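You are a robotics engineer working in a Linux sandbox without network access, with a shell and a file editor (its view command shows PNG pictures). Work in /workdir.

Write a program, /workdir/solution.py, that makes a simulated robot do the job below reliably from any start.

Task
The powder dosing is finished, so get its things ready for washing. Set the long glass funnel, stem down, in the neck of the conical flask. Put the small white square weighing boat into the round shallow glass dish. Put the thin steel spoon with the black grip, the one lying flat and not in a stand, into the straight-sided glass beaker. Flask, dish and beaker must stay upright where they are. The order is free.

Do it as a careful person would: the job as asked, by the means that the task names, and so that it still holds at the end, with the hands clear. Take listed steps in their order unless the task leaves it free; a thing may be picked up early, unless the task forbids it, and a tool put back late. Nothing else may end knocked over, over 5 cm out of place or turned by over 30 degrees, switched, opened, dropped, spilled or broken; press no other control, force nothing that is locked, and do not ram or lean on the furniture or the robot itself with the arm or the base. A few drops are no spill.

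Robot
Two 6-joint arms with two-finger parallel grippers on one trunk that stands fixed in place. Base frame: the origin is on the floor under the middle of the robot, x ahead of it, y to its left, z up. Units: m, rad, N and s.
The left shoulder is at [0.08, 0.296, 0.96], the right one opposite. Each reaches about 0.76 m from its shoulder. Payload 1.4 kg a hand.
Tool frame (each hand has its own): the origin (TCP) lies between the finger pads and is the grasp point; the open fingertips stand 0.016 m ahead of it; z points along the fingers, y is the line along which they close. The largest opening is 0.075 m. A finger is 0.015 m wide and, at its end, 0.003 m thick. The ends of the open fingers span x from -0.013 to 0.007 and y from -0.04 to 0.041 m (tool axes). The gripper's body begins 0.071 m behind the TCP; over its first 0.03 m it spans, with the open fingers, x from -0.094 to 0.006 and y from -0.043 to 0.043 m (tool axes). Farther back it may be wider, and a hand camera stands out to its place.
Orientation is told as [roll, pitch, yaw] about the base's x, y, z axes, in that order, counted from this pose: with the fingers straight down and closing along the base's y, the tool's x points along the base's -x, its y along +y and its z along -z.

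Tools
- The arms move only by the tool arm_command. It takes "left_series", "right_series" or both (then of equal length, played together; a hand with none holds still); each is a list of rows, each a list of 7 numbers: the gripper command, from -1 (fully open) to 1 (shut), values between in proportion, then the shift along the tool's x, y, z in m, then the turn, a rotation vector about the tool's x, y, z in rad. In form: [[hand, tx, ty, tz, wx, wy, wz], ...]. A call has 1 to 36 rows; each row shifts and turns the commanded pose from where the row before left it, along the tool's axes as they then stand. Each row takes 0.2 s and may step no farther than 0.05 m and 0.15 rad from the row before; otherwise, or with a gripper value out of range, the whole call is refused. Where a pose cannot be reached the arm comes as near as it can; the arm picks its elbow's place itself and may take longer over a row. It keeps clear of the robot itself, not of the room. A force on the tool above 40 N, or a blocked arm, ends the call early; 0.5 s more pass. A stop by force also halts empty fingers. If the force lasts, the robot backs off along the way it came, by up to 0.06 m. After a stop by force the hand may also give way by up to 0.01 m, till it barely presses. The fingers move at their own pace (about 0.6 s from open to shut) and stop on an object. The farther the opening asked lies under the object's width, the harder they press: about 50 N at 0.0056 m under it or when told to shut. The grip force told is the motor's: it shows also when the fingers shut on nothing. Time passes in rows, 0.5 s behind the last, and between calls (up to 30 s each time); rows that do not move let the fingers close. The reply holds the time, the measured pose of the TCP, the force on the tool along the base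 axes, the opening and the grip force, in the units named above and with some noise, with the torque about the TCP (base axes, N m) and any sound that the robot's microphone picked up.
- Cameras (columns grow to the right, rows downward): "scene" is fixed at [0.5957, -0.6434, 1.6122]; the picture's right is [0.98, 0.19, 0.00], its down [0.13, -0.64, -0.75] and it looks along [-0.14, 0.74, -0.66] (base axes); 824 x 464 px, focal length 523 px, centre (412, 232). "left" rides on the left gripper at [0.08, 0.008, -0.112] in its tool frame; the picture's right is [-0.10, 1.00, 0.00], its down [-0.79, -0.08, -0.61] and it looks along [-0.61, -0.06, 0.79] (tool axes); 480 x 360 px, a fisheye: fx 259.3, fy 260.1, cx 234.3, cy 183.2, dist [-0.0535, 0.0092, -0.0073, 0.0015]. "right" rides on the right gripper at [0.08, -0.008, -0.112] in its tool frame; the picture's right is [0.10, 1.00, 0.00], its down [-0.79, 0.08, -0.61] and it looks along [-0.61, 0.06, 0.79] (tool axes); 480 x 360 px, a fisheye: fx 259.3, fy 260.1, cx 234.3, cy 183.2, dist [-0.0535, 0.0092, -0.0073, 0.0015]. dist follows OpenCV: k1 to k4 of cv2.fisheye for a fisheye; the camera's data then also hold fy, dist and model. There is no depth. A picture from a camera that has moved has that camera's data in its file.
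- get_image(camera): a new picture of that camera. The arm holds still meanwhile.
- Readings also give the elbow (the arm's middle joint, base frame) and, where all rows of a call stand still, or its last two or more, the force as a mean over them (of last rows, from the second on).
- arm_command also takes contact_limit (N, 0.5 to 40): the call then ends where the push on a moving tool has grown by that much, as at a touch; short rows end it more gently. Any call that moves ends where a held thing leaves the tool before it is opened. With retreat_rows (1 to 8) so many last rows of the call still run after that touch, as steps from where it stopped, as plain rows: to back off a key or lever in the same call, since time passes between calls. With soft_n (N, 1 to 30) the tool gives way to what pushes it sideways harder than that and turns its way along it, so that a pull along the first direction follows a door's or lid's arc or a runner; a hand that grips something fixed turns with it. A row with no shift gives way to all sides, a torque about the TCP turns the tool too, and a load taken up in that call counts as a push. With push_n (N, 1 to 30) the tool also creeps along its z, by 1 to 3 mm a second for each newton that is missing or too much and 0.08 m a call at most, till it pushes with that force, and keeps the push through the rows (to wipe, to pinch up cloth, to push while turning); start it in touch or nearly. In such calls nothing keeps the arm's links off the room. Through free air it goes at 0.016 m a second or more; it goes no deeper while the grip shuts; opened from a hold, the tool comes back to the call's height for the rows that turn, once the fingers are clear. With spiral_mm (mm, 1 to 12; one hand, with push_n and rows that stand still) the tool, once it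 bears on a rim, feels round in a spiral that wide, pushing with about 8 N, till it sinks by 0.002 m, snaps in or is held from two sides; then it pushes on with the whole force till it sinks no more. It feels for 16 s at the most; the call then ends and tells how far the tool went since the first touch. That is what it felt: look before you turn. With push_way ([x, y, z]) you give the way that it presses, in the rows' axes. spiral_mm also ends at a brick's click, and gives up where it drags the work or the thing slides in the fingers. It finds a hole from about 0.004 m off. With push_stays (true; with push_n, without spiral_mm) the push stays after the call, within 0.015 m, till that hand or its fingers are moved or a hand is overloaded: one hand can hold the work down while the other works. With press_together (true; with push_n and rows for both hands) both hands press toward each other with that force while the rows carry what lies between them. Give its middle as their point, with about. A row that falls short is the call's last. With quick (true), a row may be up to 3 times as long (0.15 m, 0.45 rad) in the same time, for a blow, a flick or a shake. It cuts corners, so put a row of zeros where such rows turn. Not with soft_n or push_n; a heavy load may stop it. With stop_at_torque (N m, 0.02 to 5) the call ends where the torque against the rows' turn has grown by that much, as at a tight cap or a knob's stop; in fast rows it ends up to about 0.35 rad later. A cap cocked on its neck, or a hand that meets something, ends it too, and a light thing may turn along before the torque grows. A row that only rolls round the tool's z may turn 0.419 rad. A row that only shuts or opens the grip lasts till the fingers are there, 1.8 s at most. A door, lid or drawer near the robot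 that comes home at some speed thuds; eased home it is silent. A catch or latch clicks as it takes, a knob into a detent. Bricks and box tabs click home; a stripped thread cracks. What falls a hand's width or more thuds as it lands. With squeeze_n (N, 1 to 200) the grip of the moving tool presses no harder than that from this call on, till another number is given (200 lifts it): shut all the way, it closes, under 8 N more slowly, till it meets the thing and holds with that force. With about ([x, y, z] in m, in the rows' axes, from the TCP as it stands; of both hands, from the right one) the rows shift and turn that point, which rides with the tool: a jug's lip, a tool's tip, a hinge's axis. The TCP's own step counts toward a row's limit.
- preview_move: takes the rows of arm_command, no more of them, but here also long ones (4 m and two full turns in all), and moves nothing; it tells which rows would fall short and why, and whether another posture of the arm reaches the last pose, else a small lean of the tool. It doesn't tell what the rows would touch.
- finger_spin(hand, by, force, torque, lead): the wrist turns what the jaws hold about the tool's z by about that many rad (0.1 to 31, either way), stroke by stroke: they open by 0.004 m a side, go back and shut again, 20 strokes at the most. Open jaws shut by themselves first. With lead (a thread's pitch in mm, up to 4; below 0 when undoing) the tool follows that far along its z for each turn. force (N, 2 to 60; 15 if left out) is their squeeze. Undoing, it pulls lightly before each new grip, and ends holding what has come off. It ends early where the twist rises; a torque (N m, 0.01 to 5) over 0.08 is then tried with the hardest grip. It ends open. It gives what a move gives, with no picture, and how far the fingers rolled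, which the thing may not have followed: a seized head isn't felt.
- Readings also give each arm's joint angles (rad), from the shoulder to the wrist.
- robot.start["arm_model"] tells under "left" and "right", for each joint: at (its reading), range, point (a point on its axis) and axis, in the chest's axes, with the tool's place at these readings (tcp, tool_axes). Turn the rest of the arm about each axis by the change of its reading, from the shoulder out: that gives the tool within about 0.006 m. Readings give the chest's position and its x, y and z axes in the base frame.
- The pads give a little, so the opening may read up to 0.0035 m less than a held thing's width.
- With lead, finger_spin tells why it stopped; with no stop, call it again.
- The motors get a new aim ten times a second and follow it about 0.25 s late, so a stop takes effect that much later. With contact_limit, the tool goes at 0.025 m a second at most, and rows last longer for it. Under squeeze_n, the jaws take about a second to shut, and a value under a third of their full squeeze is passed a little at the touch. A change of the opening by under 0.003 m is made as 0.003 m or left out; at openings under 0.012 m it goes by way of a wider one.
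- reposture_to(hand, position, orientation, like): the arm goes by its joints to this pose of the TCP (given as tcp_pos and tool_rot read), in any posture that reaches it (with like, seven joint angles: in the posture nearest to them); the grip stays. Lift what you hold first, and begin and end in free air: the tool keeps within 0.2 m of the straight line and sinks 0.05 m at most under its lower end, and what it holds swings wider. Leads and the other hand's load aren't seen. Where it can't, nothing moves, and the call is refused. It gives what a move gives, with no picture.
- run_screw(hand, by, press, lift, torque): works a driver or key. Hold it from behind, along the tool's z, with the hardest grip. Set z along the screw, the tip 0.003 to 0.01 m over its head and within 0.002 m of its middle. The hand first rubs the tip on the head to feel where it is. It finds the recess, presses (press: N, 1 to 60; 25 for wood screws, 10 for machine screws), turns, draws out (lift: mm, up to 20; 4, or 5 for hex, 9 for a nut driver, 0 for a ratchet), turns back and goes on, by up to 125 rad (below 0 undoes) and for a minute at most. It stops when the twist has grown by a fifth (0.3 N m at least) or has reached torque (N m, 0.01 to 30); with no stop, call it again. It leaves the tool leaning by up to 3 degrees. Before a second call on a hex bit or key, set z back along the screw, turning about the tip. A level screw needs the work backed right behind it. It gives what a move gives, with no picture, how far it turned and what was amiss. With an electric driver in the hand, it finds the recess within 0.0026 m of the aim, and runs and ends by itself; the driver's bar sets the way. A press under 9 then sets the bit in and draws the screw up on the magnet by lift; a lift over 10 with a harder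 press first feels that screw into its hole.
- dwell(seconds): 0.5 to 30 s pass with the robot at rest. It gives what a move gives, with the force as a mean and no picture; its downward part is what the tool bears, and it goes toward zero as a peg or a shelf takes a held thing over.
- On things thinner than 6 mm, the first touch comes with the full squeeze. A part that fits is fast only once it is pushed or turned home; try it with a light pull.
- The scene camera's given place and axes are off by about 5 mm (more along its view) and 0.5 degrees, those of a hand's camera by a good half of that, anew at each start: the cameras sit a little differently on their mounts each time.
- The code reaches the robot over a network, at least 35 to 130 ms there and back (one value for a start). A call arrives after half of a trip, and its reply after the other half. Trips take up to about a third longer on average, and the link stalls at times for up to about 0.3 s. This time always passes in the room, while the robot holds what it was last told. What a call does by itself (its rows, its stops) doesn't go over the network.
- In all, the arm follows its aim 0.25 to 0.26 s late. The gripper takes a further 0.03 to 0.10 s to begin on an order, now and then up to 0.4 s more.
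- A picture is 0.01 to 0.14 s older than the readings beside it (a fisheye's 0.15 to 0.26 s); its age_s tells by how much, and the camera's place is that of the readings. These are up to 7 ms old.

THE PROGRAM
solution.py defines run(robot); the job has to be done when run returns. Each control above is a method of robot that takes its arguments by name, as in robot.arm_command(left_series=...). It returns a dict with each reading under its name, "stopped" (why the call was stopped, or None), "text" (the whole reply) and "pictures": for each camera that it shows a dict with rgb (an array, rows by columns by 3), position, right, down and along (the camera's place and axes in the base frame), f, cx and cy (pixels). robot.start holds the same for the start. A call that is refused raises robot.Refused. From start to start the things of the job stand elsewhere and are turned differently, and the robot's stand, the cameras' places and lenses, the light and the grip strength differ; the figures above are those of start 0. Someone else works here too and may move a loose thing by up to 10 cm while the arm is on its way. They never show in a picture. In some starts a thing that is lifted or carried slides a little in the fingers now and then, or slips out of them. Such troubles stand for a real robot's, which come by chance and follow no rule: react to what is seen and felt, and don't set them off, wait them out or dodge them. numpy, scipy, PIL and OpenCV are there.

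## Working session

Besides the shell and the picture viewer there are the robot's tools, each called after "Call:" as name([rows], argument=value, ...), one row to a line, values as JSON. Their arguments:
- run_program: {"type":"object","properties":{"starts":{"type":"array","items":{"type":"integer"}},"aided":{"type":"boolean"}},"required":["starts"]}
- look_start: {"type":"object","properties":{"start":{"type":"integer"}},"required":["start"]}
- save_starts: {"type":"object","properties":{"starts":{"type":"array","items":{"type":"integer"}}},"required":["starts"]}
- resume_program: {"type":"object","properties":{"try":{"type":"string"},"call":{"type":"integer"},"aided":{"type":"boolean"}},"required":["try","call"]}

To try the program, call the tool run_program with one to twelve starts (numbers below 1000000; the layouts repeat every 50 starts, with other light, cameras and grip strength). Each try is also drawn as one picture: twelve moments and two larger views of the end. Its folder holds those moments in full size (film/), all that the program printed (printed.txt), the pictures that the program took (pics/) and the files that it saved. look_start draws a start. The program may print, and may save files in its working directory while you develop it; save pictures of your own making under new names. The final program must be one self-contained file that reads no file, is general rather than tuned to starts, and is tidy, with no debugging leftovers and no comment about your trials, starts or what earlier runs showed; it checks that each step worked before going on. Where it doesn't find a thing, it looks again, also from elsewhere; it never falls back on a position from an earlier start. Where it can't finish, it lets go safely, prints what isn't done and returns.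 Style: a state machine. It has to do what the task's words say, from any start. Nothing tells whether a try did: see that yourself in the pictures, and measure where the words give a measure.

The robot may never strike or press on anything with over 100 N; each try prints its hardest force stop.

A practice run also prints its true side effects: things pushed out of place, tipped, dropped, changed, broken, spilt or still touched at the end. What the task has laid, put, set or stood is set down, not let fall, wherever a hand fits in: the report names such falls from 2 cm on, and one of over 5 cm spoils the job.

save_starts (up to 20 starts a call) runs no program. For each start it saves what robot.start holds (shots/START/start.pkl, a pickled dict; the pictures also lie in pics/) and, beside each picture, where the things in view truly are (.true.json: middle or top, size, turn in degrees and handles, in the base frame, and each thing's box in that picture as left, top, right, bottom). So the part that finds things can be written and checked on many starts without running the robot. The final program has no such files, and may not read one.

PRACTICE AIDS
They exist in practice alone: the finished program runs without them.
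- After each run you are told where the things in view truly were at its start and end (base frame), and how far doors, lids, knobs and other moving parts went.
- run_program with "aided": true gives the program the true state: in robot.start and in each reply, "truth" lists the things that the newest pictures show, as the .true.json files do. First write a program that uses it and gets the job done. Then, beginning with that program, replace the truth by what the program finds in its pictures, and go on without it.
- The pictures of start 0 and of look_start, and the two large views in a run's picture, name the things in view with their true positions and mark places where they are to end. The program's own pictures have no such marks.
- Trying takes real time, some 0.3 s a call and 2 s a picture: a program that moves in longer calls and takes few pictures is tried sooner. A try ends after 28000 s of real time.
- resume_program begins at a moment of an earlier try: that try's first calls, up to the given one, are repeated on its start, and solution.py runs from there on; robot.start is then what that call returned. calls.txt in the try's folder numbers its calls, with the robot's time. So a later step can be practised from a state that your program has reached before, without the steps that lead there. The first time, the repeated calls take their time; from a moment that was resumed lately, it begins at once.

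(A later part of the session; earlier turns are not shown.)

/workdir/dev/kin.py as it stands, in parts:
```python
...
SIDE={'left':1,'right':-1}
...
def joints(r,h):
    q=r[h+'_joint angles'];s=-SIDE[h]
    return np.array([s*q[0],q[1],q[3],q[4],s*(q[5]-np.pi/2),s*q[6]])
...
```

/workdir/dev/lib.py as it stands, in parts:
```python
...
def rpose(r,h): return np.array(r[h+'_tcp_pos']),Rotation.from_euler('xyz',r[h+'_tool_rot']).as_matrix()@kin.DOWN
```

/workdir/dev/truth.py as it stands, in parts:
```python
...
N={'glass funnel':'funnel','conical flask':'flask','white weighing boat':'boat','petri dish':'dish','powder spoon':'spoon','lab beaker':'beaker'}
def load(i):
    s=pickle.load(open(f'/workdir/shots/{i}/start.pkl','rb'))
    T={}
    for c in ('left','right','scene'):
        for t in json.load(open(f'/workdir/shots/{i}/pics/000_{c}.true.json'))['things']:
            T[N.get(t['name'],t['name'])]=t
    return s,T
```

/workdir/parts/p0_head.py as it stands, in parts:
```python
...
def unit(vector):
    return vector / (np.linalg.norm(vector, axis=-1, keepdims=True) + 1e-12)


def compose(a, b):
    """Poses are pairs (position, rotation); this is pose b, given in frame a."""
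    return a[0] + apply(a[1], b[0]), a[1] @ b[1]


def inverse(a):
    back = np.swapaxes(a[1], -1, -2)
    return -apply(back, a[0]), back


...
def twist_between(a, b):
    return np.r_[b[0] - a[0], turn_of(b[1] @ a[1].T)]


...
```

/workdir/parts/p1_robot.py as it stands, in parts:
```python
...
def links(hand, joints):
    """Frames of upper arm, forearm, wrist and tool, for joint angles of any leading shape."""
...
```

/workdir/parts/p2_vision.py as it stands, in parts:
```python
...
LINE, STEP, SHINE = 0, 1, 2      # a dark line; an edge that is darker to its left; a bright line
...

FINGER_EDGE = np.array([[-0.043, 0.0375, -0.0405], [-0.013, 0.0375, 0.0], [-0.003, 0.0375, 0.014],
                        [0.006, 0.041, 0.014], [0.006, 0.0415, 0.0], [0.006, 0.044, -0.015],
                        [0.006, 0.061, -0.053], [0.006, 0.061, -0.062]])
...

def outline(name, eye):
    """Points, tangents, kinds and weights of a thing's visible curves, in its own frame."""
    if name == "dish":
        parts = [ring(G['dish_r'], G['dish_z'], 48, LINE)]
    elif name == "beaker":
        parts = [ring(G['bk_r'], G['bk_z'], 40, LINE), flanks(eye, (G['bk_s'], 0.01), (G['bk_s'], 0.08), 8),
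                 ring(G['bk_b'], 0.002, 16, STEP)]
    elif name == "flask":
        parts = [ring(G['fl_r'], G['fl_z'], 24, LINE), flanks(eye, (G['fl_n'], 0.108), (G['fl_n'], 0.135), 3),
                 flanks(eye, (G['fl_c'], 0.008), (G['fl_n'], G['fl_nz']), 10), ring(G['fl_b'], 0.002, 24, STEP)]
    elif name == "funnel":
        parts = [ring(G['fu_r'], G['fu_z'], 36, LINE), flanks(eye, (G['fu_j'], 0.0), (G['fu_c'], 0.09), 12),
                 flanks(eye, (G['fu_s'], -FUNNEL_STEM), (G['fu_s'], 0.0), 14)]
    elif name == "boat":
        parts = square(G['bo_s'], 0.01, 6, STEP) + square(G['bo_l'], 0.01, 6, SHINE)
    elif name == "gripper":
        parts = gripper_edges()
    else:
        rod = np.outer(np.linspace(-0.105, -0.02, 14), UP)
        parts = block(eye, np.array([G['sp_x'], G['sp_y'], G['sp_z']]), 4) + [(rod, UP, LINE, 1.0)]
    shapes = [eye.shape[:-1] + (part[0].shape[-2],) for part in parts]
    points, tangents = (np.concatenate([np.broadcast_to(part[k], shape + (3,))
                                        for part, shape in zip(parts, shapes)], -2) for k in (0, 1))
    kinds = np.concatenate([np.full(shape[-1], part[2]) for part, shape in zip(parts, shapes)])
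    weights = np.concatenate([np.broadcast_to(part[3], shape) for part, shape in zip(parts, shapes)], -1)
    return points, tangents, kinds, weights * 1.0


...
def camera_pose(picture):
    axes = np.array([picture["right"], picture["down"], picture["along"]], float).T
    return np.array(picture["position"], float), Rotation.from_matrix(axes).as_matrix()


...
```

```bash
cd /workdir; cat dev/kin.py dev/truth.py dev/mont.py dev/t9.py dev/t5.py dev/t6.py; cat solution.py; ls runs/* | head -60; cat shots/0/pics/*scene.true.json | head -80
```

```text
import numpy as np
from scipy.spatial.transform import Rotation as Rot
DOWN=np.diag([-1.,1,-1])
SIDE={'left':1,'right':-1}
LO=np.array([-2.58,-1.536,0.24,-1.536,-1.536,-2.059]);HI=np.array([2.58,2.059,3.054,1.536,1.536,2.059])
def rx(a): c,s=np.cos(a),np.sin(a);return np.array([[1,0,0],[0,c,-s],[0,s,c]])
def ry(a): c,s=np.cos(a),np.sin(a);return np.array([[c,0,s],[0,1,0],[-s,0,c]])
def rz(a): c,s=np.cos(a),np.sin(a);return np.array([[c,-s,0],[s,c,0],[0,0,1]])
def ori(yaw,tilt,roll=0): return Rot.from_euler('ZYX',[yaw,-tilt,roll],degrees=True).as_matrix()@DOWN
def joints(r,h):
    q=r[h+'_joint angles'];s=-SIDE[h]
    return np.array([s*q[0],q[1],q[3],q[4],s*(q[5]-np.pi/2),s*q[6]])
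def fk(h,q):
    A=rz(q[0]);S=np.array([.06,.3*SIDE[h],.96])+A@[.02,0,0]
    E=S+A@ry(q[1])@[0,0,.264];W=E+A@ry(q[1]+q[2])@[-.06,0,.245]
    B=A@ry(q[1]+q[2]+q[3]);Y=W+B@[0,0,.074];R=B@rx(q[4])@rz(q[5])
    return Y+R@[.044,0,.1664],R,(S,E,W,Y)
def ik(h,p,R):
    Y=p-R@[.044,0,.1664]-[.06,.3*SIDE[h],.96]
    a1=np.arctan2(Y[1],Y[0]);M=rz(-a1)@R
    th=np.arctan2(M[0,2],M[2,2])
    if th<-1: th+=2*np.pi
    a6=-np.arcsin(M[1,2]);a7=np.arctan2(M[1,0],M[1,1])
    r=np.hypot(Y[0],Y[1])-.02-.074*np.sin(th);z=Y[2]-.074*np.cos(th)
    L1,L2=.264,np.hypot(.06,.245);d=np.hypot(r,z)
    b=np.arccos(np.clip((d*d-L1*L1-L2*L2)/(2*L1*L2),-1,1))
    q2=np.arctan2(r,z)-np.arctan2(L2*np.sin(b),L1+L2*np.cos(b));q4=b+np.arctan2(.06,.245)
    return np.array([a1,q2,q4,th-q2-q4,a6,a7]),L1+L2-d
def ok(h,p,R,m=.03):
    q,sl=ik(h,np.array(p,float),R);return sl>.003 and (q>LO+m).all() and (q<HI-m).all()
if __name__=='__main__':
    from truth import *
    np.set_printoptions(precision=3,suppress=True)
    for i in (0,1):
      s,T=load(i)
      for h in SIDE:
        q=joints(s,h);p,R,_=fk(h,q);print(p-s[h+'_tcp_pos'],ik(h,p,R)[0]-q, Rot.from_matrix(R@DOWN).as_euler('xyz')-s[h+'_tool_rot'])
    for tilt in (0,10,20,30,40,50,60,75,90,110,125):
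        print(tilt,end=': ')
        for z in (.92,.96,1.02,1.07,1.12,1.17,1.22,1.3):
            xs=[x for x in np.arange(.2,.9,.005) if ok('left',[x,.3,z],ori(0,tilt))]
            print(f'z{z}:',f'{xs[0]-.06:.2f}-{xs[-1]-.06:.3f}' if xs else '-',end='  ')
        print()
import json,pickle,numpy as np
N={'glass funnel':'funnel','conical flask':'flask','white weighing boat':'boat','petri dish':'dish','powder spoon':'spoon','lab beaker':'beaker'}
def load(i):
    s=pickle.load(open(f'/workdir/shots/{i}/start.pkl','rb'))
    T={}
    for c in ('left','right','scene'):
        for t in json.load(open(f'/workdir/shots/{i}/pics/000_{c}.true.json'))['things']:
            T[N.get(t['name'],t['name'])]=t
    return s,T
import cv2,numpy as np,sys
def mont(files,out,cols=2,scale=1.0,labels=None):
    ims=[]
    for i,f in enumerate(files):
        im=cv2.imread(f) if isinstance(f,str) else f.copy()
        if scale!=1: im=cv2.resize(im,None,fx=scale,fy=scale,interpolation=cv2.INTER_AREA if scale<1 else cv2.INTER_CUBIC)
        if labels: cv2.putText(im,str(labels[i]),(5,18),0,0.6,(0,0,255),2)
        ims.append(im)
    h=max(i.shape[0] for i in ims);w=max(i.shape[1] for i in ims)
    rows=(len(ims)+cols-1)//cols
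    M=np.zeros((rows*h,cols*w,3),np.uint8)
    for k,i in enumerate(ims):
        M[k//cols*h:k//cols*h+i.shape[0],k%cols*w:k%cols*w+i.shape[1]]=i
    cv2.imwrite(out,M)
import lib
from lib import *
G=lib.G;V=[]
cal=pickle.load(open('scenecal.pkl','rb'));err={(r[0],r[2]):r for r in pickle.load(open('armerr.pkl','rb'))}
def add(pic,cam,T,hand):
    B=Belief();v=View(pic,free_body(B,'c',cam,spread(.003,.3*DEG)));v.evidence=None;v.strength=v.strength.astype('f2')
    if hand: v.usable[140:]*=cv2.erode((v.gray>95).astype('u1'),np.ones((7,7)))[140:]
    V.append([B,v,[free_body(B,n,true_pose(n,T[n]),spread([.0004,.0004,0],[0,0,.4*DEG])) for n in NAMES.values()],None,hand])
for i in range(0,40,2):
    s,T=load(i);add(s['pictures']['scene'],cal[i],T,0)
for i in (0,7,8):
    L=pickle.load(open(f'../runs/004_start{i}/log.pkl','rb'));_,T=load(i)
    for k,x in enumerate(L):
        if (i,k) in err and err[i,k][3]>1.9:
            h=x['cam'];add(x['pictures'][h],compose(err[i,k][6],compose(inverse(err[i,k][5]),camera_pose(x['pictures'][h]))),T,1)
keys=list(G)
for it in range(5):
    A=np.array([np.eye(len(keys))/.001**2]*2);b=np.zeros((2,len(keys)))
    for e in V:
        B,v,th,x,hand=e;x,_=B.fit([(v,t) for t in th],x,(2,1.5,1.5));e[3]=x
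        for t in th:
            p,c=t.pose_at(x),v.pose_at(x);o,w,S,P=v.offsets(t.name,p,c,1.5);eye=compose(inverse(p),c)[0];P0=outline(t.name,eye)[0];J=[]
            for f in keys:
                G[f]+=1e-4;J.append((((outline(t.name,eye)[0]-P0)@p[1].T)*S).sum(1)/1e-4);G[f]-=1e-4
            J=np.array(J).T;A[hand]+=J.T@(J*w[:,None]);b[hand]+=J.T@(w*o)
    d=np.linalg.solve(A.sum(0),b.sum(0))
    for f,dd in zip(keys,d): G[f]+=dd
print({k:round(float(v),4) for k,v in G.items()})
for hh in (0,1): print((np.linalg.solve(A[hh],b[hh])*1000).round(1))
exec(open('t3.py').read().split('for mode')[0])
for mode in ('j+g','j+g+b','j+g+b+m','j+g+b+m+s','j+g+b+m+base','j+g+b+m+t'):
  print(mode)
  for i in (0,7,8):
    for h in SIDE:
        A=[];b=[];W=[];prev=kin.ik(h,np.array([.3,.3*SIDE[h],1.12]),kin.ori(0,35))[0];sg=np.zeros(6)
        for r in res:
            if r[0]!=i or r[1]!=h: continue
            _,_,k,s,q,tool,tp,C,f=r;J=jac(h,q);R=tool[1];Z=np.zeros((3,3))
            sg=np.clip(sg+(q-prev)/.01,-1,1);prev=q;g=grav(h,q)
            cols=[J*2*DEG,(J*g)[:,1:]*.004]
            if '+b' in mode: cols.append(J*np.where(abs(g)>.15,0,sg)*.4*DEG);cols.append((J*np.tanh(g/.05))[:,4:]*.4*DEG)
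            if '+m' in mode: cols+=[np.r_[R,Z]*.003,np.r_[Z,R]*.3*DEG]
            if '+s' in mode: cols.append(J*q*.02)
            if '+base' in mode: cols.append(np.r_[np.eye(3),Z]*.004)
            if '+t' in mode: cols+=[np.r_[R,Z]*.006,np.r_[Z,R]*2*DEG]
            A.append(np.hstack(cols));b.append(twist_between(tool,tp));W.append(np.linalg.inv(C+np.diag([.001**2]*3+[(.15*DEG)**2]*3)))
        x=np.linalg.solve(np.eye(A[0].shape[1])+sum(a.T@w@a for a,w in zip(A,W)),sum(a.T@w@y for a,w,y in zip(A,W,b)))
        e=np.array([y-a@x for a,y in zip(A,b)])
        print('  ',i,h[0],'chi',round(np.mean([r@w@r for r,w in zip(e,W)]),1),round(x@x),(e[:,:3].std(0)*1000).round(1),(e[:,3:].std(0)/DEG).round(2),x.round(1) if mode in('j+g+b+m','j+g+b+m+s') else '')
from lib import *
View.filter=lambda s:None
L=pickle.load(open('../runs/003_start0/log.pkl','rb'))
import re
txt=open('../runs/003_start0/printed.txt').read()
cal=pickle.load(open('scenecal.pkl','rb'))
ims=[]
def ov(pic,cam,qs,crop,z):
    v=View(pic);v.pose=cam
    im=cv2.resize((255*(pic['rgb'][...,::-1]/255.)**.6).astype('u1'),None,fx=z,fy=z,interpolation=cv2.INTER_CUBIC)
    for h,q,o in qs:
        B=arm_balls(h,q,o);c=v.camera();X=(B[:,:3]-c[0])@c[1];u=v.project(X)
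        for p,r in zip(u,B[:,3]/X[:,2]*v.focal[0]): cv2.circle(im,(int((p[0]+.5)*z),int((p[1]+.5)*z)),int(r*z),(0,255,0),1)
    return im[crop[1]*z:crop[3]*z,crop[0]*z:crop[2]*z]
# scene pictures that follow a hand picture: take the joints from the hand camera's place
for k in (11,13):
    x=L[k-1];assert x['cam']=='right',x['cam'];p=x['pictures']['right']
    cam=View(p).pose;mount=View(L[0]['pictures']['right'],rpose(L[0],'right')).mount
    tool=compose(cam,inverse(mount));q=joints_for('right',tool)[0]+np.array([-.1,.9,-.7,2.1,-.6,-1.8])*DEG*np.array([1,1,1,1,-1,-1])
    ims.append(ov(L[k]['pictures']['scene'],cal[0],[('right',q,.075)],(100,60,410,340) if k==11 else (100,130,410,410),2))
for i,h,cr in ((8,'left',(130,0,440,280)),(7,'right',(100,0,410,280)),(10,'left',(430,180,740,460)),(11,'left',(0,80,310,360))):
    s,T=load(i);ims.append(ov(s['pictures']['scene'],cal[i],[(h,kin.joints(s,h),.075)],cr,2))
mont(ims,'z.png',cols=3,scale=.9)
import numpy as np
from scipy.spatial.transform import Rotation as Rot
DOWN=np.diag([-1.,1,-1])
SIDE={'left':1,'right':-1}
LO=np.array([-2.58,-1.536,0.24,-1.536,-1.536,-2.059]);HI=np.array([2.58,2.059,3.054,1.536,1.536,2.059])
def rx(a): c,s=np.cos(a),np.sin(a);return np.array([[1,0,0],[0,c,-s],[0,s,c]])
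def ry(a): c,s=np.cos(a),np.sin(a);return np.array([[c,0,s],[0,1,0],[-s,0,c]])
def rz(a): c,s=np.cos(a),np.sin(a);return np.array([[c,-s,0],[s,c,0],[0,0,1]])
def ori(yaw,tilt,roll=0): return Rot.from_euler('ZYX',[yaw,-tilt,roll],degrees=True).as_matrix()@DOWN
def joints(r,h):
    q=r[h+'_joint angles'];s=-SIDE[h]
    return np.array([s*q[0],q[1],q[3],q[4],s*(q[5]-np.pi/2),s*q[6]])
def fk(h,q):
    A=rz(q[0]);S=np.array([.06,.3*SIDE[h],.96])+A@[.02,0,0]
    E=S+A@ry(q[1])@[0,0,.264];W=E+A@ry(q[1]+q[2])@[-.06,0,.245]
    B=A@ry(q[1]+q[2]+q[3]);Y=W+B@[0,0,.074];R=B@rx(q[4])@rz(q[5])
    return Y+R@[.044,0,.1664],R,(S,E,W,Y)
def ik(h,p,R):
    Y=p-R@[.044,0,.1664]-[.06,.3*SIDE[h],.96]
    a1=np.arctan2(Y[1],Y[0]);M=rz(-a1)@R
    th=np.arctan2(M[0,2],M[2,2])
    if th<-1: th+=2*np.pi
    a6=-np.arcsin(M[1,2]);a7=np.arctan2(M[1,0],M[1,1])
    r=np.hypot(Y[0],Y[1])-.02-.074*np.sin(th);z=Y[2]-.074*np.cos(th)
    L1,L2=.264,np.hypot(.06,.245);d=np.hypot(r,z)
    b=np.arccos(np.clip((d*d-L1*L1-L2*L2)/(2*L1*L2),-1,1))
    q2=np.arctan2(r,z)-np.arctan2(L2*np.sin(b),L1+L2*np.cos(b));q4=b+np.arctan2(.06,.245)
    return np.array([a1,q2,q4,th-q2-q4,a6,a7]),L1+L2-d
def ok(h,p,R,m=.03):
    q,sl=ik(h,np.array(p,float),R);return sl>.003 and (q>LO+m).all() and (q<HI-m).all()
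import pickle
def pose(r,h): return np.array(r[h+'_tcp_pos']),Rot.from_euler('xyz',r[h+'_tool_rot']).as_matrix()@DOWN
def rows(poses,g):
    return [[g,*map(float,Ra.T@(pb-pa)),*map(float,Rot.from_matrix(Ra.T@Rb).as_rotvec())] for (pa,Ra),(pb,Rb) in zip(poses,poses[1:])]
def run(robot):
    np.set_printoptions(precision=4,suppress=True)
    S={'r':robot.start};log=[]
    def go(h,p,R,g=-1):
        p=np.array(p,float)
        assert ok(h,p,R),(h,p)
        q0=joints(S['r'],h);q1=ik(h,p,R)[0]
        for n in range(1,37):
            rr=rows([fk(h,q0+(q1-q0)*k/n)[:2] for k in range(n+1)],g);a=np.array(rr)
            if np.linalg.norm(a[:,1:4],axis=1).max()<.035 and np.linalg.norm(a[:,4:],axis=1).max()<.11: break
        r=S['r']=robot.arm_command(**{h+'_series':rr+[[g,0,0,0,0,0,0]]})
        a,b=pose(r,h)
        print(h,'t',r['t'],'err',a-p,np.degrees(Rot.from_matrix(b@R.T).as_rotvec()).round(2),r[h+'_force'],r['stopped'])
    def snap(*cams):
        for c in cams:
            x=robot.get_image(camera=c);x['cam']=c;x['r']=S['r'];log.append(x)
    for h,s in SIDE.items():
        go(h,[.3,.3*s,1.05],ori(0,15));go(h,[.3,.3*s,1.12],ori(0,35))
    snap('scene')
    for h,s in SIDE.items():
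        for x,y,z,yaw,tilt,roll in [(.40,.3,1.09,0,25,0),(.47,.28,1.11,0,30,0),(.46,.15,1.11,-20,30,0),(.46,.05,1.11,-30,38,0),(.5,0,1.14,-30,50,0),(.5,.1,1.14,0,45,-15),(.5,.1,1.14,-50,45,10),(.55,.2,1.16,-10,55,0),(.5,.3,1.17,-40,50,0),(.45,.3,1.13,20,40,10),(.4,.4,1.13,-50,35,-10),(.40,.3,1.09,0,25,0)]:
            if not ok(h,[x,y*s,z],ori(yaw*s,tilt,roll*s)): print('skip',x,y,z);continue
            go(h,[x,y*s,z],ori(yaw*s,tilt,roll*s));snap(h)
        for d in [(0,0,-.002)]*3+[(0,0,.002)]*3+[(0.002,0,0)]*3+[(0,0.002,0)]*3+[(0,-0.002,0)]*3:
            p,R=pose(S['r'],h);S['r']=robot.arm_command(**{h+'_series':[[-1,*map(float,R.T@d),0,0,0]]})
            if s==1: print(d,pose(S['r'],h)[0]-p)
        go(h,[.3,.3*s,1.12],ori(0,35))
    pickle.dump(log,open('log.pkl','wb'))
runs/003_start0:
calls.txt
film
film.png
log.pkl
pics
printed.txt
solution.py

runs/004_start0:
calls.txt
film
film.png
log.pkl
pics
printed.txt
solution.py

runs/004_start7:
calls.txt
film
film.png
log.pkl
pics
printed.txt
solution.py

runs/004_start8:
calls.txt
film
film.png
log.pkl
pics
printed.txt
solution.py
{"time_s": 0.0, "things": [{"name": "glass funnel", "centre": [0.545, 0.1, 0.934], "size": [0.09, 0.09, 0.236], "yaw": 180.0, "tilt": 80, "foot_top_z": [0.87, 0.999], "box": [399, 225, 523, 275]}, {"name": "conical flask", "centre": [0.707, -0.013, 0.982], "size": [0.084, 0.084, 0.145], "yaw": 78.0, "tilt": 0, "foot_top_z": [0.91, 1.055], "box": [517, 247, 569, 333]}, {"name": "white weighing boat", "centre": [0.462, 0.361, 0.915], "size": [0.046, 0.046, 0.01], "yaw": 11.0, "tilt": 0, "foot_top_z": [0.91, 0.92], "box": [426, 169, 446, 182]}, {"name": "petri dish", "centre": [0.53, 0.272, 0.917], "size": [0.088, 0.088, 0.014], "yaw": -176.0, "tilt": 0, "foot_top_z": [0.91, 0.924], "box": [440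, 188, 481, 217]}, {"name": "powder spoon", "centre": [0.51, -0.1, 0.924], "size": [0.028, 0.032, 0.124], "yaw": -179.0, "tilt": 90, "foot_top_z": [0.91, 0.938], "box": [386, 323, 460, 349]}, {"name": "lab beaker", "centre": [0.586, -0.249, 0.957], "size": [0.075, 0.071, 0.095], "yaw": 84.0, "tilt": 0, "foot_top_z": [0.91, 1.005], "box": [432, 366, 486, 448]}, {"name": "balance power key", "centre": [0.727, 0.345, 0.959], "handles": [[0.727, 0.344, 0.961]], "moves": "slides", "axis": [0.0, 0.28, -0.96], "now": -0.0, "shut_open": [0.0, 0.002], "box": [551, 174, 559, 180]}]}
```

View /workdir/start0/pics/000_scene.png

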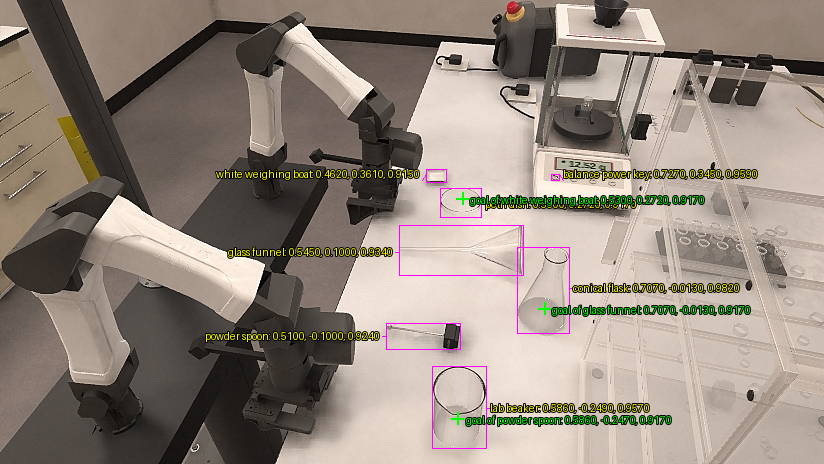

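```bash
cd /workdir; python - <<'E'
s=open('parts/p2_vision.py').read()
a=s.index('FINGER_EDGE = np.array');b=s.index('def outline(')
s=s[:a]+'''FINGER_EDGE = np.array([[-0.042, 0.0375, -0.0375], [-0.0254, 0.0375, -0.0125], [-0.0154, 0.0375, 0.003],
                        [-0.0039, 0.0375, 0.0146], [0.006, 0.039, 0.0184], [0.006, 0.042, 0.003],
                        [0.006, 0.0446, -0.012], [0.006, 0.0526, -0.031], [0.006, 0.0608, -0.0507],
                        [0.006, 0.0613, -0.059]])


def gripper_edges():
    """The silhouette of the open fingers as their own camera sees it."""
    parts = []
    for side in (1, -1):
        for a, b, count in zip(FINGER_EDGE, FINGER_EDGE[1:], (6, 4, 3, 2, 3, 3, 4, 4, 2)):
            points = (a + np.outer((np.arange(count) + 0.5) / count, b - a)) * [1, side, 1]
            parts.append((points, -side * unit(b - a) * [1, side, 1], STEP, 1.0))
    return parts


'''+s[b:]
G=dict(dish_r=.043, dish_z=.0128, bk_r=.0345, bk_z=.095, bk_s=.0323, bk_b=.0346, fl_r=.017, fl_z=.1434, fl_n=.0151, fl_nz=.107, fl_c=.0384, fl_b=.0416, fu_r=.0442, fu_z=.0932, fu_c=.0407, fu_j=.0045, fu_s=.0039, bo_s=.0236, bo_l=.0218, sp_x=.0119, sp_y=.0154, sp_z=.011)
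for k,v in G.items(): s=s.replace("G['%s']"%k,str(v))
open('parts/p2_vision.py','w').write(s)
E
grep -n "G\[" parts/p2_vision.py; cat dev/t3.py dev/t8.py; python - <<'E'
import sys;sys.path.insert(0,'/workdir/dev')
from truth import *
for i in range(0,40):
    s,T=load(i)
    print(i,' '.join(f"{n[:3]}({T[n]['centre'][0]:.2f},{T[n]['centre'][1]:+.2f})" if n in T else n+'?' for n in N.values()),np.round(s['pictures']['scene']['position'],1),round(s['pictures']['scene']['f']))
E
```

```text
from lib import *
res=pickle.load(open('armerr.pkl','rb'))
def jac(h,q):
    p,R,_=kin.fk(h,q);J=[]
    for k in range(6):
        d=np.zeros(6);d[k]=1e-5;J.append(twist_between((p,R),kin.fk(h,q+d)[:2])/1e-5)
    return np.array(J).T
def grav(h,q):
    def U(q):
        p,R,(S,E,W,Y)=kin.fk(h,q)
        return 9.8*(1.2*(S+E)[2]/2+1.0*(E+W)[2]/2+.45*(W+Y)[2]/2+1.0*(Y+R[:,2]*.05)[2])
    return np.array([-(U(q+1e-5*e)-U(q))/1e-5 for e in np.eye(6)])
for mode in ('j','j+mountT','j+mount','j+mountT+g','j+mountT+base','all'):
  print(mode)
  for i in (0,7,8):
    for h in SIDE:
        A=[];b=[];W=[]
        for r in res:
            if r[0]!=i or r[1]!=h: continue
            _,_,k,s,q,tool,tp,C,f=r;J=jac(h,q);R=tool[1];Z=np.zeros((3,3))
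            cols=[J*2*DEG]
            if 'mount' in mode or mode=='all': cols.append(np.r_[R,Z]*.003)
            if mode in('j+mount','all'): cols.append(np.r_[Z,R]*1*DEG)
            if '+g' in mode or mode=='all': cols.append((J*grav(h,q))[:,1:]*.005)
            if 'base' in mode or mode=='all': cols.append(np.r_[np.eye(3),Z]*.004)
            A.append(np.hstack(cols));b.append(twist_between(tool,tp));W.append(np.linalg.inv(C+np.diag([.001**2]*3+[(.15*DEG)**2]*3)))
        x=np.linalg.solve(np.eye(A[0].shape[1])+sum(a.T@w@a for a,w in zip(A,W)),sum(a.T@w@y for a,w,y in zip(A,W,b)))
        e=np.array([y-a@x for a,y in zip(A,b)])
        print('  ',i,h[0],'chi',round(np.mean([r@w@r for r,w in zip(e,W)]),1),(e[:,:3].std(0)*1000).round(1),(e[:,3:].std(0)/DEG).round(2),'dq',(x[:6]*2).round(1),x[6:].round(1) if mode!='all' else '')
import lib
from lib import *
V=[]
for i in range(0,40):
    s,T=load(i)
    for h in SIDE:
        B=Belief();mount=compose(inverse(rpose(s,h)),camera_pose(s['pictures'][h]))
        v=View(s['pictures'][h],free_body(B,h,mount,spread(.003,.3*DEG)));g=free_body(B,'gripper',(np.zeros(3),np.eye(3)),spread([1e-5,0,0],0))
        sc,x=search(B,v.slots,[(v,g)],600);v.merits={};v.evidence=None;v.strength=v.strength.astype('f2')
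        V.append([B,v,g,x])
F=np.array([[-0.043, 0.0375, -0.0405], [-0.024,.0375,-.0155],[-0.013, 0.0375, 0.0], [-0.003, 0.0375, 0.013],
                        [0.006, 0.041, 0.013], [0.006, 0.0415, 0.0], [0.006, 0.044, -0.015],[.006,.0525,-.034],
                        [0.006, 0.061, -0.053], [0.006, 0.061, -0.062]])+[0,0,.003]
def edges():
    parts=[]
    for side in (1,-1):
        for k,(a,b) in enumerate(zip(F[:-1],F[1:])):
            n=[6,4,3,2,3,3,4,4,2][k]
            parts.append(((a + np.outer((np.arange(n) + 0.5) / n, b - a)) * [1, side, 1], -side * unit(b - a) * [1, side, 1], STEP, 1.0))
    return parts
lib.gripper_edges=edges
free=[(0,0),(1,0),(2,0),(3,0),(3,2),(4,2),(4,1),(5,1),(6,1),(7,1),(8,1),(9,1),(8,2)]
for it in range(6):
    A=np.eye(len(free))/.002**2;b=np.zeros(len(free));X=[]
    for e in V:
        B,v,g,x=e;x,_=B.fit([(v,g)],x,(2,2,1.5));e[3]=x;X.append(x[v.slots]*np.r_[3,3,3,.3,.3,.3])
    m=np.mean(X,0)
    for e in V:
        B,v,g,x=e;x=x.copy();x[v.slots]-=m/np.r_[3,3,3,.3,.3,.3]
        o,w,S,P=v.offsets('gripper',g.pose_at(x),v.pose_at(x),3);J=[]
        for f in free:
            F[f]+=1e-4;P2=outline('gripper',np.zeros(3))[0];F[f]-=1e-4;J.append(((P2-P)*S).sum(1)/1e-4)
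        J=np.array(J).T;A+=J.T@(J*w[:,None]);b+=J.T@(w*o)
    d=np.linalg.solve(A,b)
    for f,dd in zip(free,d): F[f]+=dd
    print(m.round(2),np.std(X,0).round(2))
print(F.round(4).tolist())
0 fun(0.55,+0.10) fla(0.71,-0.01) boa(0.46,+0.36) dis(0.53,+0.27) spo(0.51,-0.10) bea(0.59,-0.25) [ 0.6 -0.6  1.6] 523
1 fun(0.49,+0.05) fla(0.70,-0.01) boa(0.52,+0.39) dis(0.48,+0.26) spo(0.46,-0.15) bea(0.57,-0.07) [ 0.2 -0.7  1.7] 637
2 fun(0.49,+0.05) fla(0.69,+0.00) boa(0.46,+0.15) dis(0.54,+0.30) spo(0.46,-0.15) bea(0.59,-0.27) [-0.3 -0.9  2.3] 637
3 fun(0.49,+0.05) fla(0.50,-0.06) boa(0.53,+0.29) dis(0.64,+0.18) spo(0.46,-0.15) bea(0.64,-0.12) [ 0.2 -0.7  1.7] 637
4 fun(0.55,+0.10) fla(0.67,-0.11) boa(0.49,+0.35) dis(0.58,+0.23) spo(0.51,-0.10) bea(0.56,-0.24) [0.5 0.7 1.7] 433
5 fun(0.55,+0.00) fla(0.73,-0.08) boa(0.44,+0.30) dis(0.59,+0.16) spo(0.51,-0.20) bea(0.62,-0.31) [0.8 0.4 1.8] 564
6 fun(0.49,+0.05) fla(0.63,-0.07) boa(0.53,+0.34) dis(0.57,+0.17) spo(0.46,-0.15) bea(0.59,-0.30) [0.8 0.5 1.8] 474
7 fun(0.49,+0.05) fla(0.72,+0.03) boa(0.40,+0.20) dis(0.53,+0.23) spo(0.46,-0.15) bea(0.63,-0.15) [1.1 0.4 1.6] 637
8 fun(0.49,+0.05) fla(0.65,-0.07) boa(0.56,+0.27) dis(0.45,+0.26) spo(0.46,-0.15) bea(0.62,-0.20) [ 0.5 -0.7  1.7] 637
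9 fun(0.49,-0.05) fla(0.52,-0.16) boa(0.53,+0.24) dis(0.46,+0.06) spo(0.46,-0.25) bea(0.50,-0.34) [ 0.2 -0.6  1.8] 569
10 fun(0.49,+0.00) fla(0.70,-0.01) boa(0.53,+0.32) dis(0.64,+0.12) spo(0.46,-0.20) bea(0.62,-0.13) [0.5 0.5 1.9] 499
11 fun(0.55,-0.10) fla(0.79,-0.15) boa(0.47,+0.24) dis(0.49,+0.11) spo(0.51,-0.30) bea(0.67,-0.41) [ 0.1 -0.4  1.9] 637
12 fun(0.49,+0.00) fla(0.70,+0.01) boa(0.58,+0.22) dis(0.48,+0.22) spo(0.46,-0.20) bea(0.58,-0.31) [ 0.7 -0.8  1.7] 594
13 fun(0.55,+0.00) fla(0.68,-0.21) boa(0.44,+0.32) dis(0.70,+0.14) spo(0.51,-0.20) bea(0.59,-0.34) [0.5 0.5 1.8] 416
14 fun(0.49,+0.10) fla(0.71,-0.02) boa(0.40,+0.26) dis(0.55,+0.30) spo(0.46,-0.10) bea(0.59,-0.25) [0.7 0.4 1.9] 481
15 fun(0.55,-0.10) fla(0.75,-0.19) boa(0.43,+0.20) dis(0.48,+0.02) spo(0.51,-0.30) bea(0.61,-0.37) [ 0.1 -0.5  1.8] 635
16 fun(0.49,+0.05) fla(0.64,-0.07) boa(0.55,+0.35) dis(0.46,+0.17) spo(0.46,-0.15) bea(0.56,-0.24) [ 0.  -0.5  1.8] 427
17 fun(0.55,+0.00) fla(0.60,-0.12) boa(0.60,+0.26) dis(0.47,+0.12) spo(0.51,-0.20) bea(0.55,-0.33) [0.7 0.8 1.9] 597
18 fun(0.49,+0.10) fla(0.67,-0.01) boa(0.39,+0.26) dis(0.53,+0.35) spo(0.46,-0.10) bea(0.64,-0.21) [-0.2 -0.7  2. ] 605
19 fun(0.49,-0.05) fla(0.69,-0.09) boa(0.58,+0.29) dis(0.45,+0.14) spo(0.46,-0.25) bea(0.61,-0.40) [ 0.  -0.4  1.8] 460
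20 fun(0.55,+0.10) fla(0.73,+0.09) boa(0.41,+0.33) dis(0.61,+0.30) spo(0.51,-0.10) bea(0.66,-0.17) [1.  0.5 1.7] 531
21 fun(0.55,+0.00) fla(0.65,-0.11) boa(0.50,+0.10) dis(0.55,+0.26) spo(0.51,-0.20) bea(0.68,-0.28) [0.2 0.4 1.8] 410
22 fun(0.49,+0.00) fla(0.69,-0.09) boa(0.57,+0.31) dis(0.41,+0.11) spo(0.46,-0.20) bea(0.55,-0.29) [ 0.1 -0.8  2.1] 599
23 fun(0.49,+0.05) fla(0.62,-0.13) boa(0.52,+0.33) dis(0.50,+0.18) spo(0.46,-0.15) bea(0.62,-0.26) [ 0.7 -0.6  1.8] 598
24 fun(0.55,+0.05) fla(0.75,-0.02) boa(0.42,+0.23) dis(0.61,+0.32) spo(0.51,-0.15) bea(0.65,-0.29) [0.3 0.7 1.7] 441
25 fun(0.55,+0.10) fla(0.69,-0.01) boa(0.57,+0.34) dis(0.49,+0.23) spo(0.51,-0.10) bea(0.52,-0.20) [0.8 0.4 1.8] 476
26 fun(0.55,+0.10) fla(0.65,-0.06) boa(0.53,+0.30) dis(0.63,+0.23) spo(0.51,-0.10) bea(0.55,-0.24) [ 0.5 -0.7  1.6] 572
27 fun(0.49,+0.05) fla(0.74,-0.02) boa(0.52,+0.36) dis(0.59,+0.17) spo(0.46,-0.15) bea(0.47,-0.23) [0.8 0.6 1.8] 471
28 fun(0.55,+0.00) fla(0.77,-0.08) boa(0.50,+0.28) dis(0.56,+0.15) spo(0.51,-0.20) bea(0.57,-0.32) [0.3 0.6 1.7] 424
29 fun(0.49,+0.05) fla(0.58,-0.06) boa(0.53,+0.42) dis(0.49,+0.28) spo(0.46,-0.15) bea(0.59,-0.20) [ 0.3 -0.8  1.6] 637
30 fun(0.49,+0.05) fla(0.60,-0.13) boa(0.47,+0.37) dis(0.61,+0.18) spo(0.46,-0.15) bea(0.59,-0.33) [ 0.  -0.5  1.8] 440
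31 fun(0.55,+0.10) fla(0.57,-0.01) boa(0.43,+0.40) dis(0.58,+0.23) spo(0.51,-0.10) bea(0.68,-0.14) [0.1 0.6 1.8] 434
32 fun(0.49,+0.10) fla(0.70,+0.05) boa(0.56,+0.34) dis(0.59,+0.22) spo(0.46,-0.10) bea(0.53,-0.19) [ 0.1 -0.6  1.8] 637
33 fun(0.49,+0.00) fla(0.72,-0.07) boa(0.57,+0.31) dis(0.42,+0.10) spo(0.46,-0.20) bea(0.52,-0.32) [ 0.5 -0.7  1.8] 538
34 fun(0.49,-0.05) fla(0.60,-0.26) boa(0.41,+0.26) dis(0.44,+0.10) spo(0.46,-0.25) bea(0.62,-0.38) [ 0.6 -0.7  1.8] 476
35 fun(0.49,+0.05) fla(0.53,-0.06) boa(0.39,+0.24) dis(0.53,+0.23) spo(0.46,-0.15) bea(0.62,-0.20) [-0.  -0.6  1.7] 449
36 fun(0.55,+0.00) fla(0.61,-0.11) boa(0.50,+0.12) dis(0.62,+0.12) spo(0.51,-0.20) bea(0.62,-0.33) [ 0.2 -0.7  1.7] 555
37 fun(0.49,+0.00) fla(0.68,-0.03) boa(0.54,+0.36) dis(0.59,+0.12) spo(0.46,-0.20) bea(0.60,-0.17) [ 0.2 -0.7  1.7] 637
38 fun(0.49,-0.05) fla(0.69,-0.14) boa(0.39,+0.27) dis(0.50,+0.08) spo(0.46,-0.25) bea(0.59,-0.36) [ 0.1 -0.6  1.8] 637
39 fun(0.49,+0.05) fla(0.69,+0.02) boa(0.44,+0.40) dis(0.56,+0.21) spo(0.46,-0.15) bea(0.64,-0.26) [0.8 0.5 1.8] 531
```

```bash
cd /workdir/dev; cat > t10.py <<'E'
from lib import *
for i in (0,7,8):
    L=pickle.load(open(f'../runs/004_start{i}/log.pkl','rb'));s,T=load(i);E=[];C=[]
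    for x in L:
        h=x['cam']
        if h=='scene': continue
        r=x['r'];q=kin.joints(r,h);E.append(twist_between(links(h,q)[3],rpose(r,h)))
        C.append(np.r_[compose(inverse(rpose(r,h)),camera_pose(x['pictures'][h]))[0]*[1,SIDE[h],1]])
    print(np.mean(E,0),np.std(E,0),np.mean(C,0),np.std(C,0))
print({k:v for k,v in L[3]['pictures'][L[3]['cam']].items() if k!='rgb'});print(r['text']);print(list(r))
E=[]
for i in range(40):
    s,T=load(i)
    for h in SIDE: E.append(twist_between(links(h,kin.joints(s,h))[3],rpose(s,h)))
print(np.mean(E,0),np.std(E,0))
E
python t10.py; cat ../runs/004_start0/printed.txt | head -40
```

```text
[-0.0002 -0.0001  0.0001 -0.0002  0.     -0.0002] [0.0002 0.0003 0.0003 0.0007 0.001  0.0013] [ 0.0797  0.008  -0.1115] [0.0003 0.0003 0.0002]
[-0.0001 -0.      0.     -0.0001  0.0001  0.0005] [0.0002 0.0003 0.0004 0.0008 0.0013 0.0008] [ 0.0799  0.0079 -0.1117] [0.0003 0.0004 0.0003]
[ 0.      0.      0.0001 -0.0001  0.0001 -0.0001] [0.0002 0.0003 0.0003 0.0008 0.0012 0.0012] [ 0.0801  0.0079 -0.1116] [0.0002 0.0004 0.0003]
{'position': array([0.3448, 0.2001, 1.1665]), 'right': array([0.4127, 0.9093, 0.0523]), 'down': array([ 0.3297, -0.2027,  0.9221]), 'along': array([ 0.8491, -0.3633, -0.3834]), 'f': 259.3, 'cx': 234.3, 'cy': 183.2, 'fy': 260.1, 'dist': array([-0.0535,  0.0092, -0.0073,  0.0015]), 'model': 'fisheye', 'age_s': 0.196}
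t: 60.5
left_tcp_pos: [0.3004, 0.2991, 1.1217]
left_tool_rot: [-0.002, -0.609, 0.0]
left_force: [0.8, 0.3, 2.4]
left_torque: [0.03, 0.05, 0.0]
left_opening: 0.0751
left_finger_force: 0.0
left_joint angles: [0.003, -0.36, 0.0, 1.597, 1.295, 1.573, 0.003]
left_elbow: [-0.0129, 0.3, 1.2069]
right_tcp_pos: [0.4036, -0.2974, 1.092]
right_tool_rot: [-0.004, -0.452, -0.005]
right_force: [3.3, 0.4, 2.8]
right_torque: [-0.04, -0.04, -0.06]
right_opening: 0.0751
right_finger_force: 0.1
right_joint angles: [0.012, 0.11, 0.0, 1.272, 1.307, 1.581, 0.014]
right_elbow: [0.1089, -0.2989, 1.2219]
right joints allow a turn about the tool's z of: [2.094, -2.094]
chest position: [0.0001, -0.0002, 0.96]
chest axes: [[1.0, 0.0, 0.0], [0.0, 1.0, 0.0], [0.0, 0.0, 1.0]]
['stopped', 'text', 't', 'left_tcp_pos', 'left_tool_rot', 'left_force', 'left_torque', 'left_opening', 'left_finger_force', 'left_joint angles', 'left_elbow', 'right_tcp_pos', 'right_tool_rot', 'right_force', 'right_torque', 'right_opening', 'right_finger_force', 'right_joint angles', 'right_elbow', "right joints allow a turn about the tool's z of", 'chest position', 'chest axes', 'truth', 'pictures']
[ 0.      0.      0.0001 -0.0001 -0.0001  0.0001] [0.0002 0.0002 0.0002 0.0009 0.0011 0.0008]
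left t 2.0 err [ 0.0002 -0.0001 -0.0025] [0.05 0.62 0.19] [1.6, -0.2, 0.4] None
left t 3.5 err [-0.0027 -0.0003 -0.0006] [-0.09  0.22 -0.07] [-0.3, -0.3, -1.5] None
right t 5.5 err [ 0.0001  0.0008 -0.0024] [-0.11  0.5  -0.03] [0.0, 0.9, -2.6] None
right t 7.0 err [-0.0015  0.0005 -0.0008] [ 0.09  0.28 -0.05] [0.8, 0.0, -0.9] None
left t 8.6 err [0.0019 0.0007 0.0046] [-0.   -1.18 -0.11] [-3.3, 0.0, -3.4] None
left t 10.1 err [-0.0017  0.      0.0022] [-0.15 -0.19 -0.2 ] [-1.2, -0.3, 0.7] None
left t 11.7 err [ 0.0011 -0.0003  0.0004] [-0.03  0.35  0.55] [-5.2, 1.8, -5.0] None
left t 13.1 err [-0.0014 -0.0006 -0.0041] [ 0.27  0.65 -0.49] [3.6, -2.9, 3.0] None
left t 14.5 err [ 0.0006  0.001  -0.0012] [0.11 0.05 0.12] [-5.5, 5.1, -5.3] None
left t 16.1 err [ 0.0017 -0.0013 -0.0032] [ 0.44  0.31 -0.25] [5.4, -2.6, 4.7] None
left t 18.2 err [-0.0029 -0.0003  0.0074] [-0.67 -1.22  0.61] [-4.8, 2.3, -5.2] None
left t 20.2 err [ 0.0036 -0.002  -0.0088] [ 0.51  1.42 -1.08] [5.8, -1.8, 4.9] None
left t 22.2 err [-0.0037  0.0027  0.0059] [-0.32 -1.18  1.2 ] [-3.9, -1.9, -4.9] None
left t 25.4 err [ 0.0019 -0.0009 -0.0043] [-0.34  0.74 -0.86] [2.2, -0.3, 0.5] None
skip 0.4 0.4 1.13
left t 27.2 err [ 0.0011 -0.0005  0.0014] [ 0.11 -0.61  0.34] [3.3, -0.6, 3.1] None
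(0, 0, -0.002) [-0.0007 -0.0001 -0.002 ]
(0, 0, -0.002) [-0.0004 -0.0002 -0.0012]
(0, 0, -0.002) [-0.0003  0.0003 -0.0035]
(0, 0, 0.002) [ 0.     -0.0002 -0.0001]
(0, 0, 0.002) [0.0004 0.     0.0038]
(0, 0, 0.002) [-0.0005 -0.0001  0.0021]
(0.002, 0, 0) [0.0007 0.     0.0025]
(0.002, 0, 0) [0.002  0.0004 0.001 ]
(0.002, 0, 0) [ 0.0009  0.     -0.0006]
(0, 0.002, 0) [ 0.0004  0.0018 -0.0003]
(0, 0.002, 0) [-0.0002  0.002   0.    ]
(0, 0.002, 0) [0.     0.0018 0.    ]
(0, -0.002, 0) [ 0.0002 -0.001   0.0001]
(0, -0.002, 0) [ 0.0002 -0.0016  0.0001]
(0, -0.002, 0) [-0.0001 -0.0019 -0.0001]
left t 40.1 err [ 0.0009 -0.0004 -0.0011] [0.09 0.74 0.12] [1.4, 0.6, 2.2] None
right t 41.6 err [-0.0012 -0.0001  0.0047] [ 0.1  -1.13  0.05] [-5.2, 0.7, -4.6] None
right t 43.1 err [ 0.0005 -0.0013  0.0002] [-0.1  -0.08  0.34] [-6.2, -0.6, -4.9] None
right t 44.7 err [0.0026 0.0008 0.0006] [ 0.17 -0.03 -0.72] [-5.4, -0.3, -4.2] None
right t 46.1 err [-0.0016 -0.0003  0.0001] [-0.24  0.41  0.37] [2.0, 1.4, 2.7] None
right t 47.6 err [-0.0005 -0.0009  0.0013] [ 0.38 -0.14  0.39] [0.5, 1.3, 1.1] None
right t 49.4 err [ 0.0018  0.0027 -0.0074] [-1.02  0.7  -0.2 ] [4.2, 1.8, 3.2] None
right t 51.4 err [-0.0028  0.0001  0.0045] [ 0.65 -0.62 -0.27] [1.6, 1.3, 2.7] None
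right t 53.4 err [ 0.0017  0.0011 -0.0053] [-0.35  1.15  0.81] [4.3, 1.0, 3.8] None
```

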